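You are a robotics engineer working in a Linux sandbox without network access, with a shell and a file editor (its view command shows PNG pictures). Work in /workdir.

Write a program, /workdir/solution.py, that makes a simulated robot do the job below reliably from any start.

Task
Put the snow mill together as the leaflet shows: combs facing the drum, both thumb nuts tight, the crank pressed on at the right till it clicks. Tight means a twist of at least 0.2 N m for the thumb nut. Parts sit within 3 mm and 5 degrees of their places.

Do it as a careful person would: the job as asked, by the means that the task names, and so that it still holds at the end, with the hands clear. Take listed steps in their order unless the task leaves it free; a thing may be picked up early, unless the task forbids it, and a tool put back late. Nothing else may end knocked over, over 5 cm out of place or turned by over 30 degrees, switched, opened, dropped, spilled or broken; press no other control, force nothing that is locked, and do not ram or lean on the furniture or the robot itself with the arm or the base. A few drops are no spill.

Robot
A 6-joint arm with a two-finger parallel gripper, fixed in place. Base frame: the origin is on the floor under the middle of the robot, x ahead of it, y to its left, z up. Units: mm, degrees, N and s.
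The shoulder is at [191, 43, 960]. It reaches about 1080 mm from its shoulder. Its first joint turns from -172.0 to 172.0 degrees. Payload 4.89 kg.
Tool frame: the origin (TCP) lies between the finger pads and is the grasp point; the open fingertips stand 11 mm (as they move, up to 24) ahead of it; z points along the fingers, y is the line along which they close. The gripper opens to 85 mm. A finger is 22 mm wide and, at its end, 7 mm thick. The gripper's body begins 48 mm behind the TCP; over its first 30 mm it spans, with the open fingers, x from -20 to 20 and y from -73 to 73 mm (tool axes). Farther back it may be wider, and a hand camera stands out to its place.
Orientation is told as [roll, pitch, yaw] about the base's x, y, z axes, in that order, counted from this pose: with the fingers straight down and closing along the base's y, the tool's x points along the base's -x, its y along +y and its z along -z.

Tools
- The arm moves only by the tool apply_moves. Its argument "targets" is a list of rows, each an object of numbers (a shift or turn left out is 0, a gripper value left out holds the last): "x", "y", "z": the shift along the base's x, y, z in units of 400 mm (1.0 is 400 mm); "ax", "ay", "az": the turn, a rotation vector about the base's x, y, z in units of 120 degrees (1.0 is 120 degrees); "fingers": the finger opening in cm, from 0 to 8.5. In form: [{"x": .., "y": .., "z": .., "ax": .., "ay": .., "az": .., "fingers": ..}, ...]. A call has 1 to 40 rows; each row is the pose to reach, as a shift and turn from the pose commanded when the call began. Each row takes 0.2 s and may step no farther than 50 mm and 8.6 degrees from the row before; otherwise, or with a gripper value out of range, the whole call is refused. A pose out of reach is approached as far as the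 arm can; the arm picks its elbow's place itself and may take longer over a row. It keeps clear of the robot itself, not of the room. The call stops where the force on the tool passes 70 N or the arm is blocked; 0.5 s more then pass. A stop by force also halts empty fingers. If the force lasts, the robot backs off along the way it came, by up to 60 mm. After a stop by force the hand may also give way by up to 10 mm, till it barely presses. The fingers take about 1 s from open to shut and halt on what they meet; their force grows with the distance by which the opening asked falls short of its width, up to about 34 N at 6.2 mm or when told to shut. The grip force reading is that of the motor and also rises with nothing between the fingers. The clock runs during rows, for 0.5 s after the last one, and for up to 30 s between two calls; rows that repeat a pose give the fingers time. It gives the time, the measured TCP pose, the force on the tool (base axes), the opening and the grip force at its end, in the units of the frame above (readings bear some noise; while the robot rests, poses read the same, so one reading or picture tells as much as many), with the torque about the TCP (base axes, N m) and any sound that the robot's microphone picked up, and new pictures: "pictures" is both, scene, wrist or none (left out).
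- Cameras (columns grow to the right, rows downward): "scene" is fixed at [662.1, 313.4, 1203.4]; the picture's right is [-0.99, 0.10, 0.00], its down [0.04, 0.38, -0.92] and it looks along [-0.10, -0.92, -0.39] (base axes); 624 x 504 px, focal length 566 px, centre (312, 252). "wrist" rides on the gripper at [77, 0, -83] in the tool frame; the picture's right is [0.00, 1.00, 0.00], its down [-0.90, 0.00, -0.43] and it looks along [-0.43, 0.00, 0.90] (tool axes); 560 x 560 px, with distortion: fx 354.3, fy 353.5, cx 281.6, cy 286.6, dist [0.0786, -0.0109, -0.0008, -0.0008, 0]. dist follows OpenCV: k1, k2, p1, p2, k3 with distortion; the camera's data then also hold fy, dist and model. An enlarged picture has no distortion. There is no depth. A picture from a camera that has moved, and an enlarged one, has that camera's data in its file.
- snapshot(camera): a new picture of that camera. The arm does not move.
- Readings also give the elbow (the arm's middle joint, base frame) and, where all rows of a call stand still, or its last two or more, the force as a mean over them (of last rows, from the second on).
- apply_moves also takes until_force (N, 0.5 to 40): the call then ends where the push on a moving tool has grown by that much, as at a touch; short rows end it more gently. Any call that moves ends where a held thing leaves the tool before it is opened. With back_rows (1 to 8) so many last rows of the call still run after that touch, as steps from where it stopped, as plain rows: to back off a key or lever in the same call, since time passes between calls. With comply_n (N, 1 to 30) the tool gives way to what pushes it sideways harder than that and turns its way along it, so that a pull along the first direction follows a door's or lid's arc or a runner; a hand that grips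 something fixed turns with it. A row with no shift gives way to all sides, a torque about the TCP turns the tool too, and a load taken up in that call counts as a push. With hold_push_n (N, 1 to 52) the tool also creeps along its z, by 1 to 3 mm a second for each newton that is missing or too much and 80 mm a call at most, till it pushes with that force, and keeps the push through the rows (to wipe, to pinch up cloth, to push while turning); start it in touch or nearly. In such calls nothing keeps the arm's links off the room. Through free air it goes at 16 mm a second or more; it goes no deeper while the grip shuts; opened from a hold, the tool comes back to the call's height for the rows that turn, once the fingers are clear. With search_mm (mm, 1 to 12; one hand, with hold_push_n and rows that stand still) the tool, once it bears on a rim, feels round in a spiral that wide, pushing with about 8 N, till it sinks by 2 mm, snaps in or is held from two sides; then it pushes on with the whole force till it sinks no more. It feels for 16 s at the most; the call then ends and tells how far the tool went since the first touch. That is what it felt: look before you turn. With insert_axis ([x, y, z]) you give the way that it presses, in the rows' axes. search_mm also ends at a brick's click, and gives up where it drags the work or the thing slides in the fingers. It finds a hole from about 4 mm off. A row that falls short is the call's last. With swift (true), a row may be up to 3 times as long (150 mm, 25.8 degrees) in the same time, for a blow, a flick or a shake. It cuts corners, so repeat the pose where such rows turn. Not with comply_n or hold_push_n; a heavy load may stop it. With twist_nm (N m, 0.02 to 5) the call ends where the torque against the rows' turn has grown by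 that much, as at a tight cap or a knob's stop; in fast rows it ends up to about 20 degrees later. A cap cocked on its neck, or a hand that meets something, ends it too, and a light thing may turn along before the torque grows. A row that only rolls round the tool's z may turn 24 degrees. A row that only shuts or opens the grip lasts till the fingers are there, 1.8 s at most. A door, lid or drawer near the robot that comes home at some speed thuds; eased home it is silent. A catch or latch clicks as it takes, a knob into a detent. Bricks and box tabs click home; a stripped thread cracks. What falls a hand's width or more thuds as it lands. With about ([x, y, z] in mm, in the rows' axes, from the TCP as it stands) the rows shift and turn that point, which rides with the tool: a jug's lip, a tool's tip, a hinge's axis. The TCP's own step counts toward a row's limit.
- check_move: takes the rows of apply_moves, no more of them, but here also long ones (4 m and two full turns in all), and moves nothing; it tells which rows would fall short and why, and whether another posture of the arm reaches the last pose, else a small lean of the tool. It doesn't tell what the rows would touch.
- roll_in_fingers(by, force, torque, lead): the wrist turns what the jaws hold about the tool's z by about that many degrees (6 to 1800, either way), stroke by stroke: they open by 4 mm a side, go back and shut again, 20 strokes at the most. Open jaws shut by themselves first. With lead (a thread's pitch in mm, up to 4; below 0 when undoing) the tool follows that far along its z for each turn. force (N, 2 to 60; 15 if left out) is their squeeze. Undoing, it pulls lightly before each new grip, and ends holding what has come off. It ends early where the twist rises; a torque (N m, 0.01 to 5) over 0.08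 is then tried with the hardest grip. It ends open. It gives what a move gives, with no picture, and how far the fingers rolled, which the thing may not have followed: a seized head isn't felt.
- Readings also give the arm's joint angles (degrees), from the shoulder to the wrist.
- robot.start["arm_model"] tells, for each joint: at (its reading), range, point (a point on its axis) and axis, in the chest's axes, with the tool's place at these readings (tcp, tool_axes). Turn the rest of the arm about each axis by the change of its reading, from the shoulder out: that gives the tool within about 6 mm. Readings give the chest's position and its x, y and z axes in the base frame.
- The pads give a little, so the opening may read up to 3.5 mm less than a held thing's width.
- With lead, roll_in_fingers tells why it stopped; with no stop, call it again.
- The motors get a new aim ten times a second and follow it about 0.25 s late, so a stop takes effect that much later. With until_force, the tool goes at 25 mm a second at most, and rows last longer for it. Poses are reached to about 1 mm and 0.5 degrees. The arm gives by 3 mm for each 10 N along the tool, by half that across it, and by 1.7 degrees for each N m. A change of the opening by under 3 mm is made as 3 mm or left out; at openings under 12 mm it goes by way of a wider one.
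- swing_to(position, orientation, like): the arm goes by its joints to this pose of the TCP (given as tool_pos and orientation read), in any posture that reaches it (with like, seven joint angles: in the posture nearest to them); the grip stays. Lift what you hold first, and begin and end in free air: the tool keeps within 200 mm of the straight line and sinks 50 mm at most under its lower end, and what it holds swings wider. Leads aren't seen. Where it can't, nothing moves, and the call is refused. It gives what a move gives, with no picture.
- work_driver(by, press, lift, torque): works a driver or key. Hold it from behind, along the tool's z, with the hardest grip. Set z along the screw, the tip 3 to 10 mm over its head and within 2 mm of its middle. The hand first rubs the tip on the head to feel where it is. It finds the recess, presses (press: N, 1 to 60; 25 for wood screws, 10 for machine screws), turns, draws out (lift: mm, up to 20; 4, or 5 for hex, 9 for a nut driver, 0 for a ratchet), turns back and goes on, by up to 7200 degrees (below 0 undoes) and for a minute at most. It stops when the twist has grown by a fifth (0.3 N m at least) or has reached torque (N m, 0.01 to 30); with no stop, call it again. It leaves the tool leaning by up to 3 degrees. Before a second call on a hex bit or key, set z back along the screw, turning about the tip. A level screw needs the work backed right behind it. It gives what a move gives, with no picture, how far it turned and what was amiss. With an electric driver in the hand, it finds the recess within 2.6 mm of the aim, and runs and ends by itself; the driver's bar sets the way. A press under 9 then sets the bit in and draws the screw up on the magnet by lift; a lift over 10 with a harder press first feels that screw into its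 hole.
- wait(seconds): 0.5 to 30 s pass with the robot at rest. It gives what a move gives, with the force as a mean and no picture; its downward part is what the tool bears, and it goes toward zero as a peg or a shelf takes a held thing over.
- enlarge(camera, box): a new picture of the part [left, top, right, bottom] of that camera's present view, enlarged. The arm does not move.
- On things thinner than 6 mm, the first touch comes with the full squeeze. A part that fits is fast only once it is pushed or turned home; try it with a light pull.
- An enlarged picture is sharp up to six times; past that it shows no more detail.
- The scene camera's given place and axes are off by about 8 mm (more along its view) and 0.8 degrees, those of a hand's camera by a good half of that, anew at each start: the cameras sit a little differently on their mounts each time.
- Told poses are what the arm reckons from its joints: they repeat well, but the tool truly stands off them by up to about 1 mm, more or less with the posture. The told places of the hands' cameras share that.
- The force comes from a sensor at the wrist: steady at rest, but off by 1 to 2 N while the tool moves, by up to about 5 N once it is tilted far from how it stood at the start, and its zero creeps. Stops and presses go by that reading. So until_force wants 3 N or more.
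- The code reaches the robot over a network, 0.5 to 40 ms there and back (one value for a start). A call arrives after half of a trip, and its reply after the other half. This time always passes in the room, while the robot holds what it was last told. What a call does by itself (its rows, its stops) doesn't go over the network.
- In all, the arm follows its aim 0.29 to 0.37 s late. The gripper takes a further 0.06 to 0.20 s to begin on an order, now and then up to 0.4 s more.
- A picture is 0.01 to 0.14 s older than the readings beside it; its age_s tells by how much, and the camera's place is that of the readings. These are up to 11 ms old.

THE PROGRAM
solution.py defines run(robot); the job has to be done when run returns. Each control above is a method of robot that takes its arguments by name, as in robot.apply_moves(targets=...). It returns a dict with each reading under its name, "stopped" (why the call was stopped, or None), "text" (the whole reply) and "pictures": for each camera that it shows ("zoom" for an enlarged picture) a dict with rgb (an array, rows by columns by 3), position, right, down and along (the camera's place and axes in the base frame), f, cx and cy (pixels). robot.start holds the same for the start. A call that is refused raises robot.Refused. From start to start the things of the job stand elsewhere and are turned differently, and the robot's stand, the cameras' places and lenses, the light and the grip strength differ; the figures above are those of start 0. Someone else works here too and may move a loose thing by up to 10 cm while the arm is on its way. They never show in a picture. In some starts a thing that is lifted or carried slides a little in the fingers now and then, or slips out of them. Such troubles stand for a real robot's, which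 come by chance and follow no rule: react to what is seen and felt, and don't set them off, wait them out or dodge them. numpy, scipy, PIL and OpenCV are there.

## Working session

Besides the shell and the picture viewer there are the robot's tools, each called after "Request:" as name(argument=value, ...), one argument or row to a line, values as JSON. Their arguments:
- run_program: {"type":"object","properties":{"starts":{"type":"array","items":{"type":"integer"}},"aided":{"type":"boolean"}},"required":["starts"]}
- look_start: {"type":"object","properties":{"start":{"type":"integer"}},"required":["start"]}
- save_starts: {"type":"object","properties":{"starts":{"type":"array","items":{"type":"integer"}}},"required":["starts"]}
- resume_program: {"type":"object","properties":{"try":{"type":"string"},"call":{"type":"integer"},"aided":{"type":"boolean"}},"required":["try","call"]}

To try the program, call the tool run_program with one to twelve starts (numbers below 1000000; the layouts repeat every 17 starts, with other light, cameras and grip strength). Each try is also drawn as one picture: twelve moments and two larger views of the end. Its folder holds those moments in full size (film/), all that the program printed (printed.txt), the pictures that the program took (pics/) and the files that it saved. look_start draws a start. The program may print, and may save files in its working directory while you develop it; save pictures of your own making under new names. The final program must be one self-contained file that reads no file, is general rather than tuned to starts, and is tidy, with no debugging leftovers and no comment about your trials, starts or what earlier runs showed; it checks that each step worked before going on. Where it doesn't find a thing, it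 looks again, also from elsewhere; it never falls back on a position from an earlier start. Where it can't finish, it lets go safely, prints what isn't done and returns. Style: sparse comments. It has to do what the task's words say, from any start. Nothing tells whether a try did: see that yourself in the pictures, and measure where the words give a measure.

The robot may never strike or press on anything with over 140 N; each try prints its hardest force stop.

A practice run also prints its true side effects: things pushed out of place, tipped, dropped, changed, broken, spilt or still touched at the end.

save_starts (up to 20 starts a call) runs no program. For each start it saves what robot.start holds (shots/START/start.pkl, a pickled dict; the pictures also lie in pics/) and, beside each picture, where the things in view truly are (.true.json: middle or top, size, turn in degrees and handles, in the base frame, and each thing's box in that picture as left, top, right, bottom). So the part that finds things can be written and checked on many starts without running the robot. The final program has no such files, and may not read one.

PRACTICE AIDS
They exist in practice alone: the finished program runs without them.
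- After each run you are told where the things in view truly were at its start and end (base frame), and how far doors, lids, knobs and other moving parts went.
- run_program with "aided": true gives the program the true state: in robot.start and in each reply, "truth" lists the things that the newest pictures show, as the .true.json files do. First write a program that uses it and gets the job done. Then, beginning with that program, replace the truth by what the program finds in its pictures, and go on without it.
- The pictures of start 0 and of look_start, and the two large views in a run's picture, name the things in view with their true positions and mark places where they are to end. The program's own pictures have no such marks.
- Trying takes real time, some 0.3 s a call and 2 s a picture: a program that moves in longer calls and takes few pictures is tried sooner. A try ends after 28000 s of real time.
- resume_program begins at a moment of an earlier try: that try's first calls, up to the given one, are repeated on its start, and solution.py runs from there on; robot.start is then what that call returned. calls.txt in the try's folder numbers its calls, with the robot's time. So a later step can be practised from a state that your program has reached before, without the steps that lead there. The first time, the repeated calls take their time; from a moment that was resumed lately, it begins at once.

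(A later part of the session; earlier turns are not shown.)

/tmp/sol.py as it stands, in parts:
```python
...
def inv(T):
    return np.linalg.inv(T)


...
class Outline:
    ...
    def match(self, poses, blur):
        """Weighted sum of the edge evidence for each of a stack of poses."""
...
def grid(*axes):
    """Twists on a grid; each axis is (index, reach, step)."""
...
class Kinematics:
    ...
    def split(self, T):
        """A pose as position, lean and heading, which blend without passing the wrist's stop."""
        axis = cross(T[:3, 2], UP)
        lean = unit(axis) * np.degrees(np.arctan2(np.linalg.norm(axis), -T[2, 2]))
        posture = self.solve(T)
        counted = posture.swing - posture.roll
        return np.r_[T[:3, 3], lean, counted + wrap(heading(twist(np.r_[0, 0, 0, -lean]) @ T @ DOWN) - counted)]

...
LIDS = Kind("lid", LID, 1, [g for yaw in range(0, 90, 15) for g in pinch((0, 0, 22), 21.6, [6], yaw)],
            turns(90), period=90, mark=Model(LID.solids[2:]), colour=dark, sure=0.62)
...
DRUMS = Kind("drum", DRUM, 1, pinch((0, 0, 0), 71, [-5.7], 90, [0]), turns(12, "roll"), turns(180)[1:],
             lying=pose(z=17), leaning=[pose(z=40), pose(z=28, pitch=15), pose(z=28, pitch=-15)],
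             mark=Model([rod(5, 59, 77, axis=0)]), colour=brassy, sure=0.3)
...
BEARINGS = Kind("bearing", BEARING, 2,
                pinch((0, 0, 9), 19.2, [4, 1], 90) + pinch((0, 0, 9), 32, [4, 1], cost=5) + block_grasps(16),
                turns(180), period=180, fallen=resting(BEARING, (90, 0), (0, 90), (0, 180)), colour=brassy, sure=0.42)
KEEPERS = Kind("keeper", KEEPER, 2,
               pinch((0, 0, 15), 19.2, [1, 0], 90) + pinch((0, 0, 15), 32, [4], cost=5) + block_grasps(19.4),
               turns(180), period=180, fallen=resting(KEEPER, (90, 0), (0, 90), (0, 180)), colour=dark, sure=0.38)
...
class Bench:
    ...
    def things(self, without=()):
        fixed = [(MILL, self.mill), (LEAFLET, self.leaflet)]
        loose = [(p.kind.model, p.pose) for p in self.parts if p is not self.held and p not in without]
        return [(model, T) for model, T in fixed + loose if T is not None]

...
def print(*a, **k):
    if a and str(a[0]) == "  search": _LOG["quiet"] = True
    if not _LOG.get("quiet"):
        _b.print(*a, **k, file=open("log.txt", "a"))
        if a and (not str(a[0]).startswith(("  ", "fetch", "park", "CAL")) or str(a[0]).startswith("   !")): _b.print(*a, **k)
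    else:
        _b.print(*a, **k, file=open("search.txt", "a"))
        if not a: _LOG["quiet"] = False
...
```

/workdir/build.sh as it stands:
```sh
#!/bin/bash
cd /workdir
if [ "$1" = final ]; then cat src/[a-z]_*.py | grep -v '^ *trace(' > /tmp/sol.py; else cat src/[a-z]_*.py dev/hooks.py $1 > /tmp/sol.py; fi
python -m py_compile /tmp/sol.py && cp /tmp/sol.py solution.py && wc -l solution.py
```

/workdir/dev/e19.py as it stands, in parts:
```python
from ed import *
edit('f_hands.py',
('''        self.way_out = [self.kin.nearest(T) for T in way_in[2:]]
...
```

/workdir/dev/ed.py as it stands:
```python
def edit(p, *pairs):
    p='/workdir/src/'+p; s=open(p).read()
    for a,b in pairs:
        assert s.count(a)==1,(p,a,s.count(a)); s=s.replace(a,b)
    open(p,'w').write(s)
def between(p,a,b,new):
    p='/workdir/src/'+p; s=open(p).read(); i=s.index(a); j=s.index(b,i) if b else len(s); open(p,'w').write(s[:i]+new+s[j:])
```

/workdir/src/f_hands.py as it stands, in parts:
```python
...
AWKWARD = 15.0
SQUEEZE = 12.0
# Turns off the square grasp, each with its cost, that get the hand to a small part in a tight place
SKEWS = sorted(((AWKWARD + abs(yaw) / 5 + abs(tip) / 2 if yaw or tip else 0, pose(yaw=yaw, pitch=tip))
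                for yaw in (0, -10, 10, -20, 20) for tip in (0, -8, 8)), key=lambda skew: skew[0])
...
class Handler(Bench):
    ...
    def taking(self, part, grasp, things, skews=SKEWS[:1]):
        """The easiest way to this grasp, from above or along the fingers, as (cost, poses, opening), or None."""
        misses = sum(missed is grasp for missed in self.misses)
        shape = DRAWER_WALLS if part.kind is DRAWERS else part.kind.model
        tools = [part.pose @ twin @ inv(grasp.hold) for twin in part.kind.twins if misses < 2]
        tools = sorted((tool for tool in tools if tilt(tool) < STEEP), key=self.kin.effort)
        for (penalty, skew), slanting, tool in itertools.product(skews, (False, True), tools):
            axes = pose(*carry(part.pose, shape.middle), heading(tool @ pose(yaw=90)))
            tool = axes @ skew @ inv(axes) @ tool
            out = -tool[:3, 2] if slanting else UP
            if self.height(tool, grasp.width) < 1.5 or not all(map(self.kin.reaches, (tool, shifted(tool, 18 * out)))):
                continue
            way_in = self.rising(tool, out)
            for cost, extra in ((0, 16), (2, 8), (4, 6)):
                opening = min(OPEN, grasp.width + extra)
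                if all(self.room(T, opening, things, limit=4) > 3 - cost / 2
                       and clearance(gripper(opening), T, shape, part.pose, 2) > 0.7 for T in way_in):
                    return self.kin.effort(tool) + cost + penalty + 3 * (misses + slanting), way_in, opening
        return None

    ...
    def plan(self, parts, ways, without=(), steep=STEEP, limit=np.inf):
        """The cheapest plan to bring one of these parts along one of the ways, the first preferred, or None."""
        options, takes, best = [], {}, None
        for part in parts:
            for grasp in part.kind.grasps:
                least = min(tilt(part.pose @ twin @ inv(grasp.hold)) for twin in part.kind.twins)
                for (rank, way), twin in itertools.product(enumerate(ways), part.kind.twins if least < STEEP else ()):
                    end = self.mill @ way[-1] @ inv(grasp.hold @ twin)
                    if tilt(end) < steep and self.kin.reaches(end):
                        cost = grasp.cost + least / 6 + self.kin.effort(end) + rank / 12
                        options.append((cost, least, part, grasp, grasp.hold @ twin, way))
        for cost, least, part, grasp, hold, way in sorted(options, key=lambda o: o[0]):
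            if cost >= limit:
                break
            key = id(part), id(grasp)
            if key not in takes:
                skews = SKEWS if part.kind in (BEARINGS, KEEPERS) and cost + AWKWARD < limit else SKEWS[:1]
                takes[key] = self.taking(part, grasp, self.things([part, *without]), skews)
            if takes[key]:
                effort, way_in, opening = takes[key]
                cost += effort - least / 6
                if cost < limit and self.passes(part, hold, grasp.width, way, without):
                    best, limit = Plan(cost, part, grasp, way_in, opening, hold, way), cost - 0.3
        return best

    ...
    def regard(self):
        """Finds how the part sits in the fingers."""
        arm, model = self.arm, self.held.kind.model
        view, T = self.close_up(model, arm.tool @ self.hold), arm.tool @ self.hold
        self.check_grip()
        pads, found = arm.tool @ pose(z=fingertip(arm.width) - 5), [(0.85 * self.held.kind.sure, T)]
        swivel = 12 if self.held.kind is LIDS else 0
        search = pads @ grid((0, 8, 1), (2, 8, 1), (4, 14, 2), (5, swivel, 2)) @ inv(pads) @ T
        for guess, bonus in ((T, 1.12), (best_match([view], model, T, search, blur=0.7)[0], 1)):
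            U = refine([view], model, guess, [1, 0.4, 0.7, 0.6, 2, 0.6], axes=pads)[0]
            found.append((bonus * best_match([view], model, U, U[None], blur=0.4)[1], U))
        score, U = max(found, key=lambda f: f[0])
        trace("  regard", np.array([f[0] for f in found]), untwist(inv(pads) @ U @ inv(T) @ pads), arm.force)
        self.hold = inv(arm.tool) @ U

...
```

```bash
cd /workdir; python - <<'E'
import glob,re,numpy as np
n=0
for f in sorted(glob.glob('runs/02[3579]*/log.txt')+glob.glob('runs/030*/log.txt')):
    name=None; L=open(f).read().splitlines()
    for i,l in enumerate(L):
        m=re.match(r'  grip (\D+) ',l)
        if m: name=m[1]
        if l.startswith('  regard'):
            a=[np.array(x.split(),float) for x in re.findall(r'\[(.*?)\]',l)]; n+=1
            if len(a[1])==6 and (np.linalg.norm(a[1][:3])>1.3 or np.linalg.norm(a[1][3:])>2.5): print(f[5:16],name,a[0],a[1],'|',next((x.strip()[:60] for x in L[i+1:i+4] if not x.startswith('  mill')),''))
print(n)
E
grep -A12 "call 517" runs/030_start60/log.txt | cut -c1-150; grep -B5 "call 517" runs/030_start60/log.txt | cut -c1-150
```

```text
023_start12 drawer [0.23 0.32] [-5.58  0.09  4.3  -0.11  0.55 -0.21] | regard [0.38 0.32] [-0.08 -0.07  0.11 -0.08 -0.08 -0.08] [-0
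023_start12 screen [0.19 0.19] [-7.220e+00  1.000e-01 -7.990e+00  1.000e-02  1.446e+01  5.000e-02] | slid 0 0 29.7
023_start14 thumb nut [0.6  0.71] [-1.83 -0.    1.44 -0.02  7.72 -0.  ] | fetch drawer 1.2 0 28
023_start2/ screen [0.53 0.65] [ 0.17 -0.01 -0.17  0.11 -4.3   0.04] | regard [0.73 0.65] [-0.27 -0.01  0.26 -0.05  0.67 -0.18] [0.
023_start2/ bearing [0.27 0.56] [-0.25  0.04  2.83  0.04 -0.17 -0.03] | lower [0. 0.] [ 0.07  0.03 32.36 -0.42  0.05  0.05]
023_start2/ crank [0.72 0.61] [-1.19  0.07  0.06  0.32 -3.25 -0.15] | crank [0. 0.] [ 66.1   -0.12 100.12  10.26  -0.14   0.18]
023_start4/ drawer [0.3  0.36] [-4.93 -0.01  3.98  0.17 -0.42 -0.19] | regard [0.38 0.37] [ 0.16 -0.06 -0.18 -0.04  0.56  0.05] [-0
023_start6/ drawer [0.22 0.31] [-5.86  0.08  4.93 -0.12  0.64 -0.17] | regard [0.37 0.36] [-0.04  0.03 -0.05 -0.14  0.25 -0.02] [-0
023_start6/ drawer [0.26 0.38] [-6.97 -0.02  5.91  0.01  1.01 -0.19] | regard [0.44 0.39] [ 0.16  0.09 -0.22 -0.33  0.3   0.06] [ 0
023_start6/ drawer [0.23 0.32] [-5.63  0.1   4.02 -0.08  0.67 -0.26] | regard [0.39 0.37] [-0.    0.03 -0.04 -0.11 -0.08  0.  ] [ 1
023_start6/ screen [0.28 0.3 ] [-3.6  -0.15  3.06 -0.05 -3.28  0.  ] | regard [0.32 0.31] [-0.14 -0.01 -0.16 -0.09  1.2   0.02] [0.
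025_start13 screen [0.47 0.69 0.71] [ 0.82 -0.02 -1.54  0.41 -2.54  0.66] | slid 0 0 38.4
025_start13 crank [0.37 0.73 0.64] [-1.1   0.06  0.43  0.32 -2.85 -0.12] | crank [0. 0.] [ 65.54  -0.65 100.31   9.91   0.1    0.11]
025_start15 bearing [0.36 0.37 0.56] [ 0.05 -0.01  1.99 -0.08  0.6   0.1 ] | lower [0. 0.] [-0.01  0.09  0.18  0.26  0.34  0.21]
025_start2/ keeper [0.32 0.5  0.49] [ 0.12  0.06  1.4  -0.08  1.38  0.  ] | lower [0. 0.] [-0.47 -0.34  4.07 -0.21 -0.03  0.  ]
025_start2/ crank [0.37 0.74 0.64] [-1.28  0.09  0.33  0.27 -1.35 -0.14] | crank [0. 0.] [ 66.84  -0.34 100.03   9.81  -0.09   0.12]
025_start2/ lid [0.53 0.72 0.79] [-0.71  0.27  3.91  0.06 -0.39  0.98] | lower [0. 0.] [-0.17 -0.3   0.58  0.04 -0.3  -0.  ]
025_start4/ screen [0.47 0.54 0.56] [ 1.95 -0.08 -2.96  0.11 -3.3   0.64] | slid 0 0 4.4
025_start6/ screen [0.47 0.81 0.74] [-0.01  0.12  0.16 -0.31 -2.48 -0.31] | regard [0.47 0.71 0.68] [ 0.02 -0.07 -0.3  -0.12 -0.32  0.12
027_start34 drawer [0.47 0.7  0.91] [-0.62  0.02  0.37  0.18 -2.85 -0.08] | regard [0.47 1.01 0.9 ] [ 0.01 -0.05 -0.01  0.02 -0.03  0.04
027_start41 screen [0.47 0.73 0.68] [ 0.07  0.12  0.34  0.15 -3.43  0.01] | regard [0.47 0.73 0.65] [-0.33 -0.12 -0.04 -0.28 -0.05  0.03
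027_start41 comb [0.34 0.66 0.67] [-0.54  0.06  3.76  0.04  0.28  0.02] | lower [0. 0.] [ 0.14 -0.39 -0.64 -0.23 -0.03  0.22]
027_start41 comb [0.34 0.37 0.56] [-0.31 -0.05  7.43 -0.07 -0.38 -0.11] | lower [0. 0.] [ 0.3  -0.23 -1.05  0.03 -0.19 -0.38]
027_start42 screen [0.47 0.64 0.69] [-0.92 -0.24  1.27  0.23  3.24 -0.2 ] | slid 0 0 0.9
027_start45 crank [0.37 0.72 0.69] [-0.45  0.17 -0.39  0.3  -2.83 -0.37] | crank [0. 0.] [65.42 -0.28 99.95 10.16 -0.3   0.04]
029_start52 comb [0.34 0.47 0.6 ] [-0.28  0.03  5.46  0.01 -0.35 -0.05] | lower [0. 0.] [ 0.76 -0.11 -0.59  0.12 -0.1  -0.01]
029_start53 drawer [0.47 0.63 0.88] [-0.13 -0.02  0.51  0.02 -2.8   0.01] | regard [0.47 1.02 0.91] [-0.02 -0.    0.06 -0.    0.07 -0.02
029_start53 crank [0.37 0.7  0.64] [-0.95  0.09  0.05  0.14 -3.32  0.23] | crank [0. 0.] [66.74  0.43 99.88  9.83 -0.17  0.27]
029_start55 drum [0.26 0.37 0.38] [ 1.01 -0.04  0.34  0.06 -8.19 -0.03] | lower [0. 0.] [ 0.9   0.14  0.13  0.33 -0.08 -0.17]
029_start57 drawer [0.47 0.58 0.76] [-0.    0.01  0.45 -0.08 -3.84 -0.14] | regard [0.47 0.86 0.77] [ 0.04 -0.07  0.13  0.02  0.12  0.07
029_start67 bearing [0.36 0.59 0.62] [-1.47  0.11  2.38  0.07  6.46 -0.04] | fetch bearing 1.7 0 35.2
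030_start1/ keeper [0.32 0.38 0.5 ] [ 1.76 -0.14  0.4  -0.37  3.22  0.48] | forced keeper 19.2 31 off [-0.7  0.7 -0.   0.   0.   0. ] 0.
030_start1/ drum [0.26 0.44 0.46] [-3.020e+00  1.000e-02  1.800e-01 -1.500e-01  1.396e+01  9.000e-02] | regard [0.26 0.52 0.45] [-0.08  0.01  0.09  0.   -0.03 -0.11
709
   ! the keeper was missed by the fingers (call 517, view 64)
  review keeper 0.56 [-0.03  0.11  0.02  0.    0.    0.27]
fetch keeper 0.1 0 35.2
  locate keeper 0.51 [-0.09  0.02  0.11 -0.   -0.    0.07]
  grip keeper 19.2 19.2 [-0.2 -0.2 -0.5]
  regard [0.32 0.57 0.51] [ 0.14 -0.03 -0.31  0.07  0.21 -0.16] [-0.04 -0.21 -1.07]
  mill [-0.17  0.22 -0.11 -0.03  0.02  0.  ] 0.63
  lower [0. 0.] [ 0.58 -0.    4.61  0.29  0.18  0.06]
  confirm keeper [-0.22 -0.34  0.19 -0.1   0.11  0.29] 0.93 0.55
  == step 8 call 581 view 74
park keeper [-140.   60.    0.    0.    0.   90.] 14.1 18 [ 3. -5. 17.] 32
  locate keeper 0.61 [-0.32  1.39  0.09 -0.   -0.   -0.14]
  grip keeper 32.1 32 [-0.3 -1.5 -0.1]
  confirm drum [ 0.13 -0.06  0.15  0.01 -0.11 -0.22] 0.73 0.41
  == step 7 call 499 view 63
fetch keeper 2.1 6 35.2
  locate keeper 0.48 [ 0.64 -0.36  0.14 -0.    0.    1.01]
  grip keeper 6.9 19.2 [-0.4  0.1  0.1]
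   ! the keeper was missed by the fingers (call 517, view 64)
```

```bash
cd /workdir/dev; cat > e20.py <<'E'
from ed import *
edit('f_hands.py',
('''                skews = SKEWS if part.kind in (BEARINGS, KEEPERS) and cost + AWKWARD < limit else SKEWS[:1]
                takes[key] = self.taking(part, grasp, self.things([part, *without]), skews)
''','''                askew = part.kind in (BEARINGS, KEEPERS) and grasp.width < 20 and cost + AWKWARD < limit
                takes[key] = self.taking(part, grasp, self.things([part, *without]), SKEWS if askew else SKEWS[:1])
'''),
("# Turns off the square grasp, each with its cost, that get the hand to a small part in a tight place\n",
 "# (cost, turn) away from a square grasp, for blocks in tight places: the pads square them up\n"),
('''        swivel = 12 if self.held.kind is LIDS else 0
        search = pads @ grid((0, 8, 1), (2, 8, 1), (4, 14, 2), (5, swivel, 2)) @ inv(pads) @ T
''','''        rock, swivel = {DRUMS: (0, 0), LIDS: (14, 12)}.get(self.held.kind, (14, 0))
        search = pads @ grid((0, 8, 1), (2, 8, 1), (4, rock, 2), (5, swivel, 2)) @ inv(pads) @ T
'''),
("[1, 0.4, 0.7, 0.6, 2, 0.6], axes=pads","[1, 0.4, 0.7, 0.6, rock / 7, 0.6], axes=pads"))
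E
./py e20.py; (./py fake.py 0 1 2 3 4 5 6 7 8 > /tmp/n1.txt & ./py fake.py 9 10 11 12 13 14 15 16 > /tmp/n2.txt; wait); cat /tmp/n1.txt /tmp/n2.txt | cut -c1-150; cd ..; ./build.sh
```

```text
0 31 s; park comb ; park thumb nut ; park bearing ; thumb nut 5.0 8 35.2;   span 30 -50 5.499907
1 18 s; park comb ; thumb nut 6.7 8 33.2
2 21 s; park thumb nut ; park thumb nut ; park crank 
3 9 s; 
4 13 s; park thumb nut ; keeper 4.2 6 27.2; hopper 8.1 18 85.0;   span 40 -30 5.499997
5 49 s; park thumb nut ; park comb ; park bearing ; park thumb nut 
6 11 s; park comb 
7 16 s; park thumb nut ; park comb ; park thumb nut ; hopper 4.0 6 85.0
8 11 s; park bearing 
9 34 s; park thumb nut ; bearing 8.1 24 35.2; park keeper ;   span 70 -20 5.499999
10 45 s; park drawer ; park thumb nut ; park comb ; park thumb nut 
11 14 s; park thumb nut ; bearing 13.6 24 25.2
12 20 s; park thumb nut ; park comb ; park keeper ;   span 40 -50 5.499991
13 12 s; park thumb nut 
14 13 s; park comb ; park thumb nut ; keeper 6.0 18 35.2
15 40 s; park thumb nut ; park thumb nut ; park keeper 
16 30 s; park thumb nut ; park thumb nut ; park bearing 
2043 solution.py
```

```bash
cd /workdir/dev; cat > e21.py <<'E'
from ed import *
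edit('f_hands.py',
("for cost, extra in ((0, 16), (2, 8), (4, 6)):","for cost, extra, margin in ((0, 16, 3), (2, 8, 2), (AWKWARD, 6, 1)):"),
("limit=4) > 3 - cost / 2\n","limit=4) > margin\n"))
E
./py e21.py; (./py fake.py 0 1 2 3 4 5 6 7 8 > /tmp/n1.txt & ./py fake.py 9 10 11 12 13 14 15 16 > /tmp/n2.txt; wait); cat /tmp/n1.txt /tmp/n2.txt | grep -c FAIL; cd ..; ./build.sh
```

```text
0
2043 solution.py
```

Request:
run_program(
  starts=[68,71,73,75,76,77,78,79,83],
)

```text
start 68: the program ran to its end; ended at 1529 s after 896 calls; force stops 0; side effects: none; picture: runs/031_start68/film.png
truly, at the start (base frame, mm): snow screen middle [646.0, -267.0, 751.0], turned -97.0 degrees; snow drawer middle [756.0, -569.0, 766.0], turned -155.0 degrees; brass bearing middle [670.0, -425.0, 748.0], turned -57.0 degrees; bearing keeper middle [739.0, -391.0, 750.0], turned 155.0 degrees; steel comb middle [457.0, -439.0, 770.0], turned 162.0 degrees; brass bearing middle [676.0, -683.0, 748.0], turned 47.0 degrees; bearing keeper middle [837.0, -455.0, 750.0], turned 129.0 degrees; steel comb middle [359.0, -514.0, 770.0], turned 154.0 degrees; toothed drum middle [255.0, -593.0, 773.0], turned 123.0 degrees; mill hopper middle [502.0, -763.0, 765.0], turned -126.0 degrees; hopper lid middle [327.0, -705.0, 756.0], turned -121.0 degrees; thumb nut middle [569.0, -450.0, 749.0], turned -160.0 degrees; thumb nut middle [446.0, -519.0, 749.0], turned 1.0 degrees; mill crank middle [422.0, -620.0, 751.0], turned -125.0 degrees; turntable platter middle [891.0, -226.0, 756.0], turned 45.0 degrees; speed knob middle [884.0, 0.0, 750.0], turned 45.0 degrees
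truly, at the end (base frame, mm): snow screen middle [581.0, -568.0, 817.0], turned -135.0 degrees; snow drawer middle [583.0, -569.0, 772.0], turned -135.0 degrees; brass bearing middle [558.0, -609.0, 832.0], turned -135.0 degrees; bearing keeper middle [558.0, -609.0, 850.0], turned 45.0 degrees; toothed drum middle [585.0, -582.0, 840.0], turned 135.0 degrees; mill hopper middle [590.0, -576.0, 885.0], turned -135.0 degrees; hopper lid middle [590.0, -575.0, 918.0], turned -135.0 degrees; thumb nut middle [562.0, -494.0, 873.0], turned -177.0 degrees; thumb nut middle [619.0, -658.0, 873.0], turned -16.0 degrees; mill crank middle [527.0, -641.0, 808.0], turned -44.0 degrees; leaflet middle [805.0, -782.0, 873.0], turned -136.0 degrees
cpu 85

start 71: the program ran to its end; ended at 1397 s after 850 calls; force stops 0; side effects: none; picture: runs/031_start71/film.png
truly, at the start (base frame, mm): snow screen middle [586.0, -295.0, 751.0], turned -153.0 degrees; snow drawer middle [655.0, -488.0, 766.0], turned -76.0 degrees; brass bearing middle [779.0, -539.0, 748.0], turned -148.0 degrees; bearing keeper middle [515.0, -365.0, 750.0], turned 54.0 degrees; steel comb middle [380.0, -428.0, 770.0], turned -122.0 degrees; brass bearing middle [466.0, -307.0, 748.0], turned -112.0 degrees; bearing keeper middle [644.0, -646.0, 750.0], turned -159.0 degrees; steel comb middle [302.0, -491.0, 770.0], turned -179.0 degrees; toothed drum middle [200.0, -570.0, 773.0], turned 133.0 degrees; mill hopper middle [419.0, -773.0, 765.0], turned 118.0 degrees; hopper lid middle [239.0, -699.0, 756.0], turned -130.0 degrees; thumb nut middle [526.0, -434.0, 749.0], turned 69.0 degrees; thumb nut middle [464.0, -398.0, 749.0], turned 175.0 degrees; mill crank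 middle [350.0, -624.0, 751.0], turned -131.0 degrees; speed knob middle [813.0, 0.0, 750.0], turned 45.0 degrees; turntable platter middle [820.0, -226.0, 756.0], turned 45.0 degrees
truly, at the end (base frame, mm): snow screen middle [511.0, -567.0, 817.0], turned -135.0 degrees; snow drawer middle [512.0, -569.0, 772.0], turned -135.0 degrees; brass bearing middle [553.0, -544.0, 832.0], turned -135.0 degrees; bearing keeper middle [552.0, -544.0, 850.0], turned -135.0 degrees; toothed drum middle [514.0, -582.0, 840.0], turned 135.0 degrees; mill hopper middle [519.0, -577.0, 885.0], turned -135.0 degrees; hopper lid middle [520.0, -576.0, 918.0], turned -136.0 degrees; thumb nut middle [491.0, -494.0, 873.0], turned 67.0 degrees; thumb nut middle [548.0, -658.0, 873.0], turned 153.0 degrees; mill crank middle [456.0, -642.0, 808.0], turned -44.0 degrees; leaflet middle [767.0, -743.0, 873.0], turned -136.0 degrees
truly, parts that move: light switch rocker turns from -7 (shut) to 7 (open) degrees: 7 at the start, 7 to 7 on the way, 7 at the end
   ! the crank was missed by the fingers (call 740, view 72)
cpu 57

start 73: the program ran to its end; ended at 1505 s after 890 calls; force stops 0; side effects: none; picture: runs/031_start73/film.png
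truly, at the start (base frame, mm): snow screen middle [611.0, -330.0, 751.0], turned 64.0 degrees; snow drawer middle [622.0, -530.0, 766.0], turned 140.0 degrees; brass bearing middle [501.0, -428.0, 748.0], turned 59.0 degrees; bearing keeper middle [469.0, -372.0, 750.0], turned -132.0 degrees; steel comb middle [345.0, -408.0, 770.0], turned -135.0 degrees; brass bearing middle [397.0, -434.0, 748.0], turned -107.0 degrees; bearing keeper middle [423.0, -270.0, 750.0], turned -89.0 degrees; steel comb middle [268.0, -476.0, 770.0], turned -30.0 degrees; toothed drum middle [157.0, -539.0, 773.0], turned 134.0 degrees; mill hopper middle [353.0, -775.0, 765.0], turned 18.0 degrees; hopper lid middle [152.0, -728.0, 756.0], turned 131.0 degrees; thumb nut middle [505.0, -515.0, 749.0], turned -34.0 degrees; thumb nut middle [363.0, -500.0, 749.0], turned 67.0 degrees; mill crank middle [251.0, -618.0, 751.0], turned -130.0 degrees; speed knob middle [742.0, 0.0, 750.0], turned 45.0 degrees; turntable platter middle [749.0, -226.0, 756.0], turned 45.0 degrees
truly, at the end (base frame, mm): snow screen middle [440.0, -567.0, 817.0], turned -135.0 degrees; snow drawer middle [441.0, -570.0, 772.0], turned -135.0 degrees; brass bearing middle [482.0, -544.0, 832.0], turned 45.0 degrees; bearing keeper middle [482.0, -544.0, 850.0], turned -135.0 degrees; toothed drum middle [444.0, -582.0, 840.0], turned 135.0 degrees; mill hopper middle [448.0, -576.0, 885.0], turned 45.0 degrees; hopper lid middle [449.0, -576.0, 918.0], turned 135.0 degrees; thumb nut middle [421.0, -494.0, 873.0], turned 0.0 degrees; thumb nut middle [477.0, -658.0, 873.0], turned 15.0 degrees; mill crank middle [385.0, -641.0, 808.0], turned -43.0 degrees; leaflet middle [670.0, -790.0, 873.0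], turned -134.0 degrees; drum rest middle [163.0, -532.0, 757.0], turned -136.0 degrees
cpu 88

start 75: the program ran to its end; ended at 1537 s after 926 calls; force stops 0; side effects: none; picture: runs/031_start75/film.png
truly, at the start (base frame, mm): snow screen middle [587.0, -331.0, 751.0], turned -30.0 degrees; snow drawer middle [656.0, -587.0, 766.0], turned -57.0 degrees; brass bearing middle [272.0, -580.0, 748.0], turned 6.0 degrees; bearing keeper middle [335.0, -512.0, 750.0], turned 90.0 degrees; steel comb middle [517.0, -466.0, 770.0], turned 150.0 degrees; brass bearing middle [602.0, -488.0, 748.0], turned 129.0 degrees; bearing keeper middle [702.0, -440.0, 750.0], turned 101.0 degrees; steel comb middle [367.0, -559.0, 770.0], turned -132.0 degrees; toothed drum middle [212.0, -676.0, 773.0], turned 143.0 degrees; mill hopper middle [494.0, -832.0, 765.0], turned 149.0 degrees; hopper lid middle [292.0, -807.0, 756.0], turned -118.0 degrees; thumb nut middle [446.0, -498.0, 749.0], turned -117.0 degrees; thumb nut middle [394.0, -609.0, 749.0], turned 23.0 degrees; mill crank middle [345.0, -699.0, 751.0], turned -139.0 degrees
truly, at the end (base frame, mm): snow screen middle [511.0, -638.0, 817.0], turned -135.0 degrees; snow drawer middle [513.0, -639.0, 772.0], turned -135.0 degrees; brass bearing middle [488.0, -680.0, 832.0], turned 45.0 degrees; bearing keeper middle [487.0, -680.0, 850.0], turned 45.0 degrees; toothed drum middle [514.0, -652.0, 840.0], turned 135.0 degrees; mill hopper middle [520.0, -647.0, 885.0], turned 45.0 degrees; hopper lid middle [519.0, -646.0, 918.0], turned -135.0 degrees; thumb nut middle [548.0, -729.0, 873.0], turned -90.0 degrees; thumb nut middle [491.0, -565.0, 873.0], turned 21.0 degrees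; mill crank middle [457.0, -713.0, 808.0], turned -45.0 degrees; leaflet middle [782.0, -813.0, 873.0], turned -135.0 degrees
   ! the arm stopped short: stopped in row 15: the held thing left the tool; the commanded pose is now the measured one (call 593, view 70)
   ! the thumb nut slipped out of the fingers (call 593, view 70)
cpu 67

start 76: the program ran to its end; ended at 1370 s after 791 calls; force stops 0; side effects: none; picture: runs/031_start76/film.png
truly, at the start (base frame, mm): snow screen middle [599.0, -395.0, 751.0], turned 44.0 degrees; snow drawer middle [670.0, -524.0, 766.0], turned -72.0 degrees; brass bearing middle [405.0, -567.0, 748.0], turned -60.0 degrees; bearing keeper middle [477.0, -371.0, 750.0], turned -31.0 degrees; steel comb middle [498.0, -455.0, 770.0], turned 55.0 degrees; brass bearing middle [502.0, -315.0, 748.0], turned -17.0 degrees; bearing keeper middle [707.0, -658.0, 750.0], turned 21.0 degrees; steel comb middle [324.0, -513.0, 770.0], turned -140.0 degrees; toothed drum middle [210.0, -664.0, 773.0], turned 128.0 degrees; mill hopper middle [418.0, -836.0, 765.0], turned 179.0 degrees; hopper lid middle [240.0, -781.0, 756.0], turned -135.0 degrees; thumb nut middle [522.0, -501.0, 749.0], turned 69.0 degrees; thumb nut middle [366.0, -597.0, 749.0], turned -133.0 degrees; mill crank middle [333.0, -680.0, 751.0], turned -131.0 degrees; drum rest middle [216.0, -658.0, 757.0], turned -142.0 degrees
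truly, at the end (base frame, mm): snow screen middle [511.0, -638.0, 817.0], turned -135.0 degrees; snow drawer middle [513.0, -640.0, 772.0], turned -135.0 degrees; brass bearing middle [553.0, -614.0, 832.0], turned 45.0 degrees; bearing keeper middle [553.0, -614.0, 850.0], turned 45.0 degrees; toothed drum middle [514.0, -652.0, 840.0], turned 135.0 degrees; mill hopper middle [519.0, -647.0, 885.0], turned -135.0 degrees; hopper lid middle [519.0, -647.0, 918.0], turned -135.0 degrees; thumb nut middle [548.0, -729.0, 873.0], turned 49.0 degrees; thumb nut middle [491.0, -565.0, 873.0], turned -136.0 degrees; mill crank middle [456.0, -711.0, 808.0], turned -42.0 degrees; leaflet middle [694.0, -900.0, 873.0], turned -136.0 degrees
cpu 43

start 77: the program ran to its end; ended at 1557 s after 939 calls; force stops 0; side effects: none; picture: runs/031_start77/film.png
truly, at the start (base frame, mm): snow screen middle [346.0, -304.0, 751.0], turned 2.0 degrees; snow drawer middle [439.0, -409.0, 766.0], turned -36.0 degrees; brass bearing middle [308.0, -426.0, 748.0], turned 70.0 degrees; bearing keeper middle [450.0, -592.0, 750.0], turned 42.0 degrees; steel comb middle [213.0, -377.0, 770.0], turned -161.0 degrees; brass bearing middle [360.0, -462.0, 748.0], turned 6.0 degrees; bearing keeper middle [379.0, -647.0, 750.0], turned 124.0 degrees; steel comb middle [115.0, -471.0, 770.0], turned 118.0 degrees; toothed drum middle [38.0, -555.0, 773.0], turned 134.0 degrees; mill hopper middle [226.0, -788.0, 765.0], turned -131.0 degrees; hopper lid middle [48.0, -713.0, 756.0], turned -117.0 degrees; thumb nut middle [200.0, -503.0, 749.0], turned 50.0 degrees; thumb nut middle [164.0, -648.0, 749.0], turned -126.0 degrees; mill crank middle [114.0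, -585.0, 751.0], turned -133.0 degrees
truly, at the end (base frame, mm): snow screen middle [298.0, -568.0, 817.0], turned -135.0 degrees; snow drawer middle [300.0, -570.0, 772.0], turned -135.0 degrees; brass bearing middle [341.0, -543.0, 832.0], turned 45.0 degrees; bearing keeper middle [340.0, -544.0, 850.0], turned -135.0 degrees; toothed drum middle [302.0, -581.0, 840.0], turned 135.0 degrees; mill hopper middle [307.0, -576.0, 885.0], turned -135.0 degrees; hopper lid middle [308.0, -576.0, 918.0], turned -45.0 degrees; thumb nut middle [279.0, -494.0, 873.0], turned 60.0 degrees; thumb nut middle [336.0, -658.0, 873.0], turned -134.0 degrees; mill crank middle [244.0, -641.0, 808.0], turned -44.0 degrees; leaflet middle [560.0, -699.0, 873.0], turned -139.0 degrees; drum rest middle [44.0, -549.0, 757.0], turned -136.0 degrees
cpu 67

start 78: the program ran to its end; ended at 1890 s after 1137 calls; force stops 0; side effects: none; picture: runs/031_start78/film.png
truly, at the start (base frame, mm): snow screen middle [646.0, -436.0, 751.0], turned 121.0 degrees; snow drawer middle [820.0, -492.0, 766.0], turned 30.0 degrees; brass bearing middle [385.0, -456.0, 748.0], turned 38.0 degrees; bearing keeper middle [719.0, -519.0, 750.0], turned -89.0 degrees; steel comb middle [498.0, -460.0, 770.0], turned -144.0 degrees; brass bearing middle [545.0, -383.0, 748.0], turned -27.0 degrees; bearing keeper middle [703.0, -237.0, 750.0], turned 91.0 degrees; steel comb middle [360.0, -505.0, 770.0], turned -23.0 degrees; toothed drum middle [226.0, -619.0, 773.0], turned 135.0 degrees; mill hopper middle [398.0, -784.0, 765.0], turned -40.0 degrees; hopper lid middle [280.0, -716.0, 756.0], turned -136.0 degrees; thumb nut middle [577.0, -508.0, 749.0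], turned -60.0 degrees; thumb nut middle [423.0, -556.0, 749.0], turned 63.0 degrees; mill crank middle [375.0, -638.0, 751.0], turned -145.0 degrees
truly, at the end (base frame, mm): snow screen middle [547.0, -602.0, 817.0], turned -135.0 degrees; snow drawer middle [548.0, -604.0, 772.0], turned -135.0 degrees; brass bearing middle [523.0, -644.0, 832.0], turned 46.0 degrees; bearing keeper middle [523.0, -644.0, 850.0], turned 45.0 degrees; toothed drum middle [550.0, -617.0, 840.0], turned 135.0 degrees; mill hopper middle [555.0, -611.0, 885.0], turned 45.0 degrees; hopper lid middle [555.0, -612.0, 918.0], turned -135.0 degrees; thumb nut middle [527.0, -530.0, 873.0], turned -166.0 degrees; thumb nut middle [583.0, -694.0, 873.0], turned 64.0 degrees; mill crank middle [492.0, -676.0, 808.0], turned -43.0 degrees; leaflet middle [695.0, -891.0, 873.0], turned -137.0 degrees
   ! the arm stopped short: stopped in row 2: the held thing left the tool; the commanded pose is now the measured one (call 443, view 68)
   ! the comb slipped out of the fingers (call 443, view 68)
   ! the crank lies otherwise than thought (call 1055, view 119)
cpu 164

start 79: the program ran to its end; ended at 1445 s after 884 calls; force stops 0; side effects: none; picture: runs/031_start79/film.png
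truly, at the start (base frame, mm): snow screen middle [582.0, -213.0, 751.0], turned 151.0 degrees; snow drawer middle [677.0, -494.0, 766.0], turned -33.0 degrees; brass bearing middle [308.0, -385.0, 748.0], turned -30.0 degrees; bearing keeper middle [391.0, -556.0, 750.0], turned 58.0 degrees; steel comb middle [462.0, -325.0, 770.0], turned -110.0 degrees; brass bearing middle [395.0, -312.0, 748.0], turned 145.0 degrees; bearing keeper middle [623.0, -419.0, 750.0], turned 64.0 degrees; steel comb middle [329.0, -420.0, 770.0], turned -135.0 degrees; toothed drum middle [215.0, -505.0, 773.0], turned 142.0 degrees; mill hopper middle [467.0, -677.0, 765.0], turned -120.0 degrees; hopper lid middle [248.0, -620.0, 756.0], turned -144.0 degrees; thumb nut middle [540.0, -329.0, 749.0], turned -36.0 degrees; thumb nut middle [392.0, -431.0, 749.0], turned -117.0 degrees; mill crank middle [332.0, -517.0, 751.0], turned -132.0 degrees; drum rest middle [219.0, -498.0, 757.0], turned -128.0 degrees; leaflet middle [734.0, -719.0, 873.0], turned -134.0 degrees
truly, at the end (base frame, mm): snow screen middle [511.0, -496.0, 817.0], turned -135.0 degrees; snow drawer middle [512.0, -499.0, 772.0], turned -135.0 degrees; brass bearing middle [553.0, -473.0, 832.0], turned 45.0 degrees; bearing keeper middle [553.0, -473.0, 850.0], turned 45.0 degrees; toothed drum middle [514.0, -511.0, 840.0], turned 135.0 degrees; mill hopper middle [519.0, -505.0, 885.0], turned -135.0 degrees; hopper lid middle [519.0, -506.0, 918.0], turned -135.0 degrees; thumb nut middle [491.0, -424.0, 873.0], turned -78.0 degrees; thumb nut middle [548.0, -588.0, 873.0], turned -150.0 degrees; mill crank middle [456.0, -570.0, 808.0], turned -43.0 degrees; leaflet middle [734.0, -719.0, 873.0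], turned -134.0 degrees
   ! the arm stopped short: stopped in row 1: the held thing left the tool; the commanded pose is now the measured one (call 201, view 28)
   ! the bearing slipped out of the fingers (call 201, view 28)
cpu 61

start 83: the program ran to its end; ended at 923 s after 613 calls; force stops 0; side effects: none; picture: runs/031_start83/film.png
truly, at the start (base frame, mm): snow screen middle [626.0, -652.0, 751.0], turned -75.0 degrees; snow drawer middle [493.0, -840.0, 766.0], turned -122.0 degrees; brass bearing middle [483.0, -709.0, 748.0], turned -115.0 degrees; bearing keeper middle [543.0, -570.0, 750.0], turned 125.0 degrees; steel comb middle [521.0, -456.0, 770.0], turned -42.0 degrees; brass bearing middle [533.0, -736.0, 748.0], turned -136.0 degrees; bearing keeper middle [235.0, -636.0, 750.0], turned -145.0 degrees; steel comb middle [445.0, -397.0, 770.0], turned -91.0 degrees; toothed drum middle [346.0, -284.0, 773.0], turned 46.0 degrees; mill hopper middle [179.0, -482.0, 765.0], turned 51.0 degrees; hopper lid middle [213.0, -327.0, 756.0], turned 151.0 degrees; thumb nut middle [490.0, -517.0, 749.0], turned -164.0 degrees; thumb nut middle [427.0, -488.0, 749.0], turned 55.0 degrees; mill crank middle [300.0, -413.0, 751.0], turned 140.0 degrees; drum rest middle [353.0, -289.0, 757.0], turned 136.0 degrees
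truly, at the end (base frame, mm): snow screen middle [352.0, -582.0, 817.0], turned 135.0 degrees; snow drawer middle [350.0, -583.0, 772.0], turned 135.0 degrees; brass bearing middle [310.0, -558.0, 832.0], turned 135.0 degrees; bearing keeper middle [543.0, -570.0, 750.0], turned 125.0 degrees; steel comb middle [359.0, -573.0, 848.0], turned 135.0 degrees; brass bearing middle [376.0, -623.0, 832.0], turned 135.0 degrees; bearing keeper middle [235.0, -636.0, 750.0], turned -145.0 degrees; steel comb middle [327.0, -607.0, 848.0], turned -45.0 degrees; toothed drum middle [338.0, -585.0, 840.0], turned 45.0 degrees; mill hopper middle [179.0, -482.0, 765.0], turned 51.0 degrees; hopper lid middle [213.0, -327.0, 756.0], turned 151.0 degrees; thumb nut middle [499.0, -603.0, 749.0], turned -128.0 degrees; thumb nut middle [400.0, -731.0, 749.0], turned 37.0 degrees; mill crank middle [300.0, -413.0, 751.0], turned 140.0 degrees; drum rest middle [352.0, -289.0, 757.0], turned 136.0 degrees
truly, parts that move: light switch rocker turns from -7 (shut) to 7 (open) degrees: 7 at the start, 7 to 7 on the way, 7 at the end
   ! the drum slipped out of the fingers (call 404, view 53)
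FAILED Stuck('the drum is not found') [('_nattempt', 2042), ('attempt', 1932), ('drop_in', 1795), ('fetch', 1605), ('arrange', 1591)]
Stopped: the drum is not found. Not fitted: drum, right keeper, left keeper, hopper, back thumb nut, front thumb nut, crank, lid
cpu 177
```

```bash
cd /workdir && ls && ls runs | tail -15 && tail -60 runs/031_start83/log.txt
```

```text
build.sh
dev
pics
runs
shots
solution.py
src
start0
v
029_start64
029_start65
029_start67
030_start1
030_start3
030_start60
031_start68
031_start71
031_start73
031_start75
031_start76
031_start77
031_start78
031_start79
031_start83
  review thumb nut 0.9 [ 1.29 -1.45  0.06  0.    0.   -2.12]
  review keeper 0.73 [ 0.66 -0.11 -0.04 -0.    0.    0.17]
  review keeper 0.71 [-0.01 -0.73 -0.05  0.   -0.   -0.11]
  review hopper 0.77 [-0.04  0.02 -0.07 -0.03  0.01 -0.06]
  review crank 0.66 [-0.03 -0.18 -0.06  0.   -0.01 -0.01]
  review thumb nut 0.86 [-0.16  0.12 -0.26 -0.   -0.   -0.08]
  review thumb nut 0.9 [ 0.02  0.01  0.04  0.    0.   -0.13]
  review keeper 0.75 [-0.06 -0.03 -0.06 -0.    0.   -0.11]
  review keeper 0.67 [ 0.22  0.1  -0.2  -0.   -0.    0.01]
  review hopper 0.81 [ 0.3   1.14  0.42  0.02 -0.03 -0.15]
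  review lid 0.93 [ 0.27 -0.39 -0.29  0.01 -0.    0.1 ]
  review drum rest 0.7 [-0.51  0.22  0.3  -0.   -0.01 -0.07]
  review crank 0.66 [-0.44 -0.3   0.57  0.02 -0.01  0.48]
  review thumb nut 0.87 [ 0.23 -0.04  0.43  0.    0.   -2.07]
  review thumb nut 0.87 [ 0.19  0.81  0.5  -0.01 -0.01  4.1 ]
  review keeper 0.68 [-0.06  0.4   0.2  -0.    0.    0.3 ]
  review keeper 0.59 [-0.34  1.18  0.08  0.   -0.   -0.7 ]
  review hopper 0.81 [-0.32 -0.03 -0.9   0.04 -0.03  0.18]
  review lid 0.93 [-0.1  -0.2  -0.01  0.   -0.01  0.01]
  review drum rest 0.69 [-0.43  0.42 -0.54 -0.   -0.01  0.17]
  review crank 0.63 [ 0.33 -0.08 -0.8  -0.05  0.02 -1.25]
  review thumb nut 0.87 [ 0.08 -0.26  0.37  0.    0.   -2.94]
  review thumb nut 0.86 [ 0.04 -0.66 -0.05  0.01  0.01 -4.42]
  review keeper 0.66 [ 0.11 -0.18 -0.1  -0.    0.    0.26]
  review keeper 0.57 [-0.41 -0.89  0.08 -0.    0.    1.42]
  review hopper 0.82 [ 0.1  -0.35 -0.63 -0.02  0.02 -0.13]
  review lid 0.91 [ 0.07 -0.04  0.02 -0.01 -0.03  0.  ]
  review drum rest 0.7 [-0.15  0.03 -0.26 -0.    0.    0.03]
  review crank 0.62 [ 0.02  0.08 -0.28  0.   -0.01  0.09]
  review thumb nut 0.88 [ 0.1  -0.01  0.16 -0.    0.   -1.34]
  review thumb nut 0.86 [-0.14  0.07  0.02 -0.   -0.    2.33]
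  review keeper 0.64 [-0.03 -0.27  0.01  0.    0.    0.  ]
  review keeper 0.59 [-0.02 -0.01 -0.63  0.   -0.   -0.22]
  review hopper 0.81 [-0.1   0.34  0.72  0.03 -0.    0.09]
  review lid 0.93 [-0.31  0.3  -0.24  0.   -0.01  0.02]
  review drum rest 0.72 [ 0.5   0.11  0.13  0.   -0.01 -0.07]
  review crank 0.64 [-0.26 -0.49  0.07  0.02 -0.01  0.59]
  review thumb nut 0.83 [-0.54 -0.16  0.42  0.01  0.01 -4.01]
  review thumb nut 0.82 [-0.13 -0.16  0.18 -0.    0.    0.27]
  review keeper 0.7 [-0.32 -0.22  0.08  0.   -0.   -0.34]
  review keeper 0.64 [ 0.38  1.53  0.05 -0.   -0.    0.06]
  review hopper 0.81 [-0.02  0.09  0.04  0.05 -0.03 -0.04]
  review lid 0.92 [ 0.14 -0.2  -0.04  0.01 -0.01 -0.04]
  review drum rest 0.7 [-0.21 -0.01 -0.09  0.01 -0.01  0.01]
  review crank 0.62 [-0.17  0.12  0.11 -0.01  0.   -0.16]
  review thumb nut 0.85 [ 0.33  0.04  0.01 -0.    0.   -0.12]
  review thumb nut 0.86 [-0.08  0.02  0.23  0.    0.   -0.03]
  review keeper 0.65 [ 0.03  0.    0.27  0.   -0.   -0.18]
  review keeper 0.56 [-0.01 -1.54  0.16  0.   -0.   -0.26]
  review hopper 0.82 [ 0.03 -0.3  -0.49  0.02  0.02  0.12]
  review lid 0.91 [ 0.09 -0.09  0.25  0.    0.    0.05]
  review drum rest 0.7 [-0.19 -0.02 -0.1   0.01  0.01  0.03]
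  review crank 0.61 [ 0.11  0.27 -0.39 -0.01  0.   -0.1 ]
  review thumb nut 0.84 [ 0.13  0.05  0.02 -0.01 -0.01  4.09]
  review thumb nut 0.85 [ 0.13 -0.06 -0.2  -0.    0.    0.22]
  review keeper 0.64 [ 0.01 -0.05 -0.01 -0.   -0.   -0.12]
  review keeper 0.58 [-0.08  0.13 -0.2  -0.   -0.   -0.04]
FAILED Stuck('the drum is not found') [('_nattempt', 2042), ('attempt', 1932), ('drop_in', 1795), ('fetch', 1605), ('arrange', 1591)]
Stopped: the drum is not found. Not fitted: drum, right keeper, left keeper, hopper, back thumb nut, front thumb nut, crank, lid
cpu 177
```

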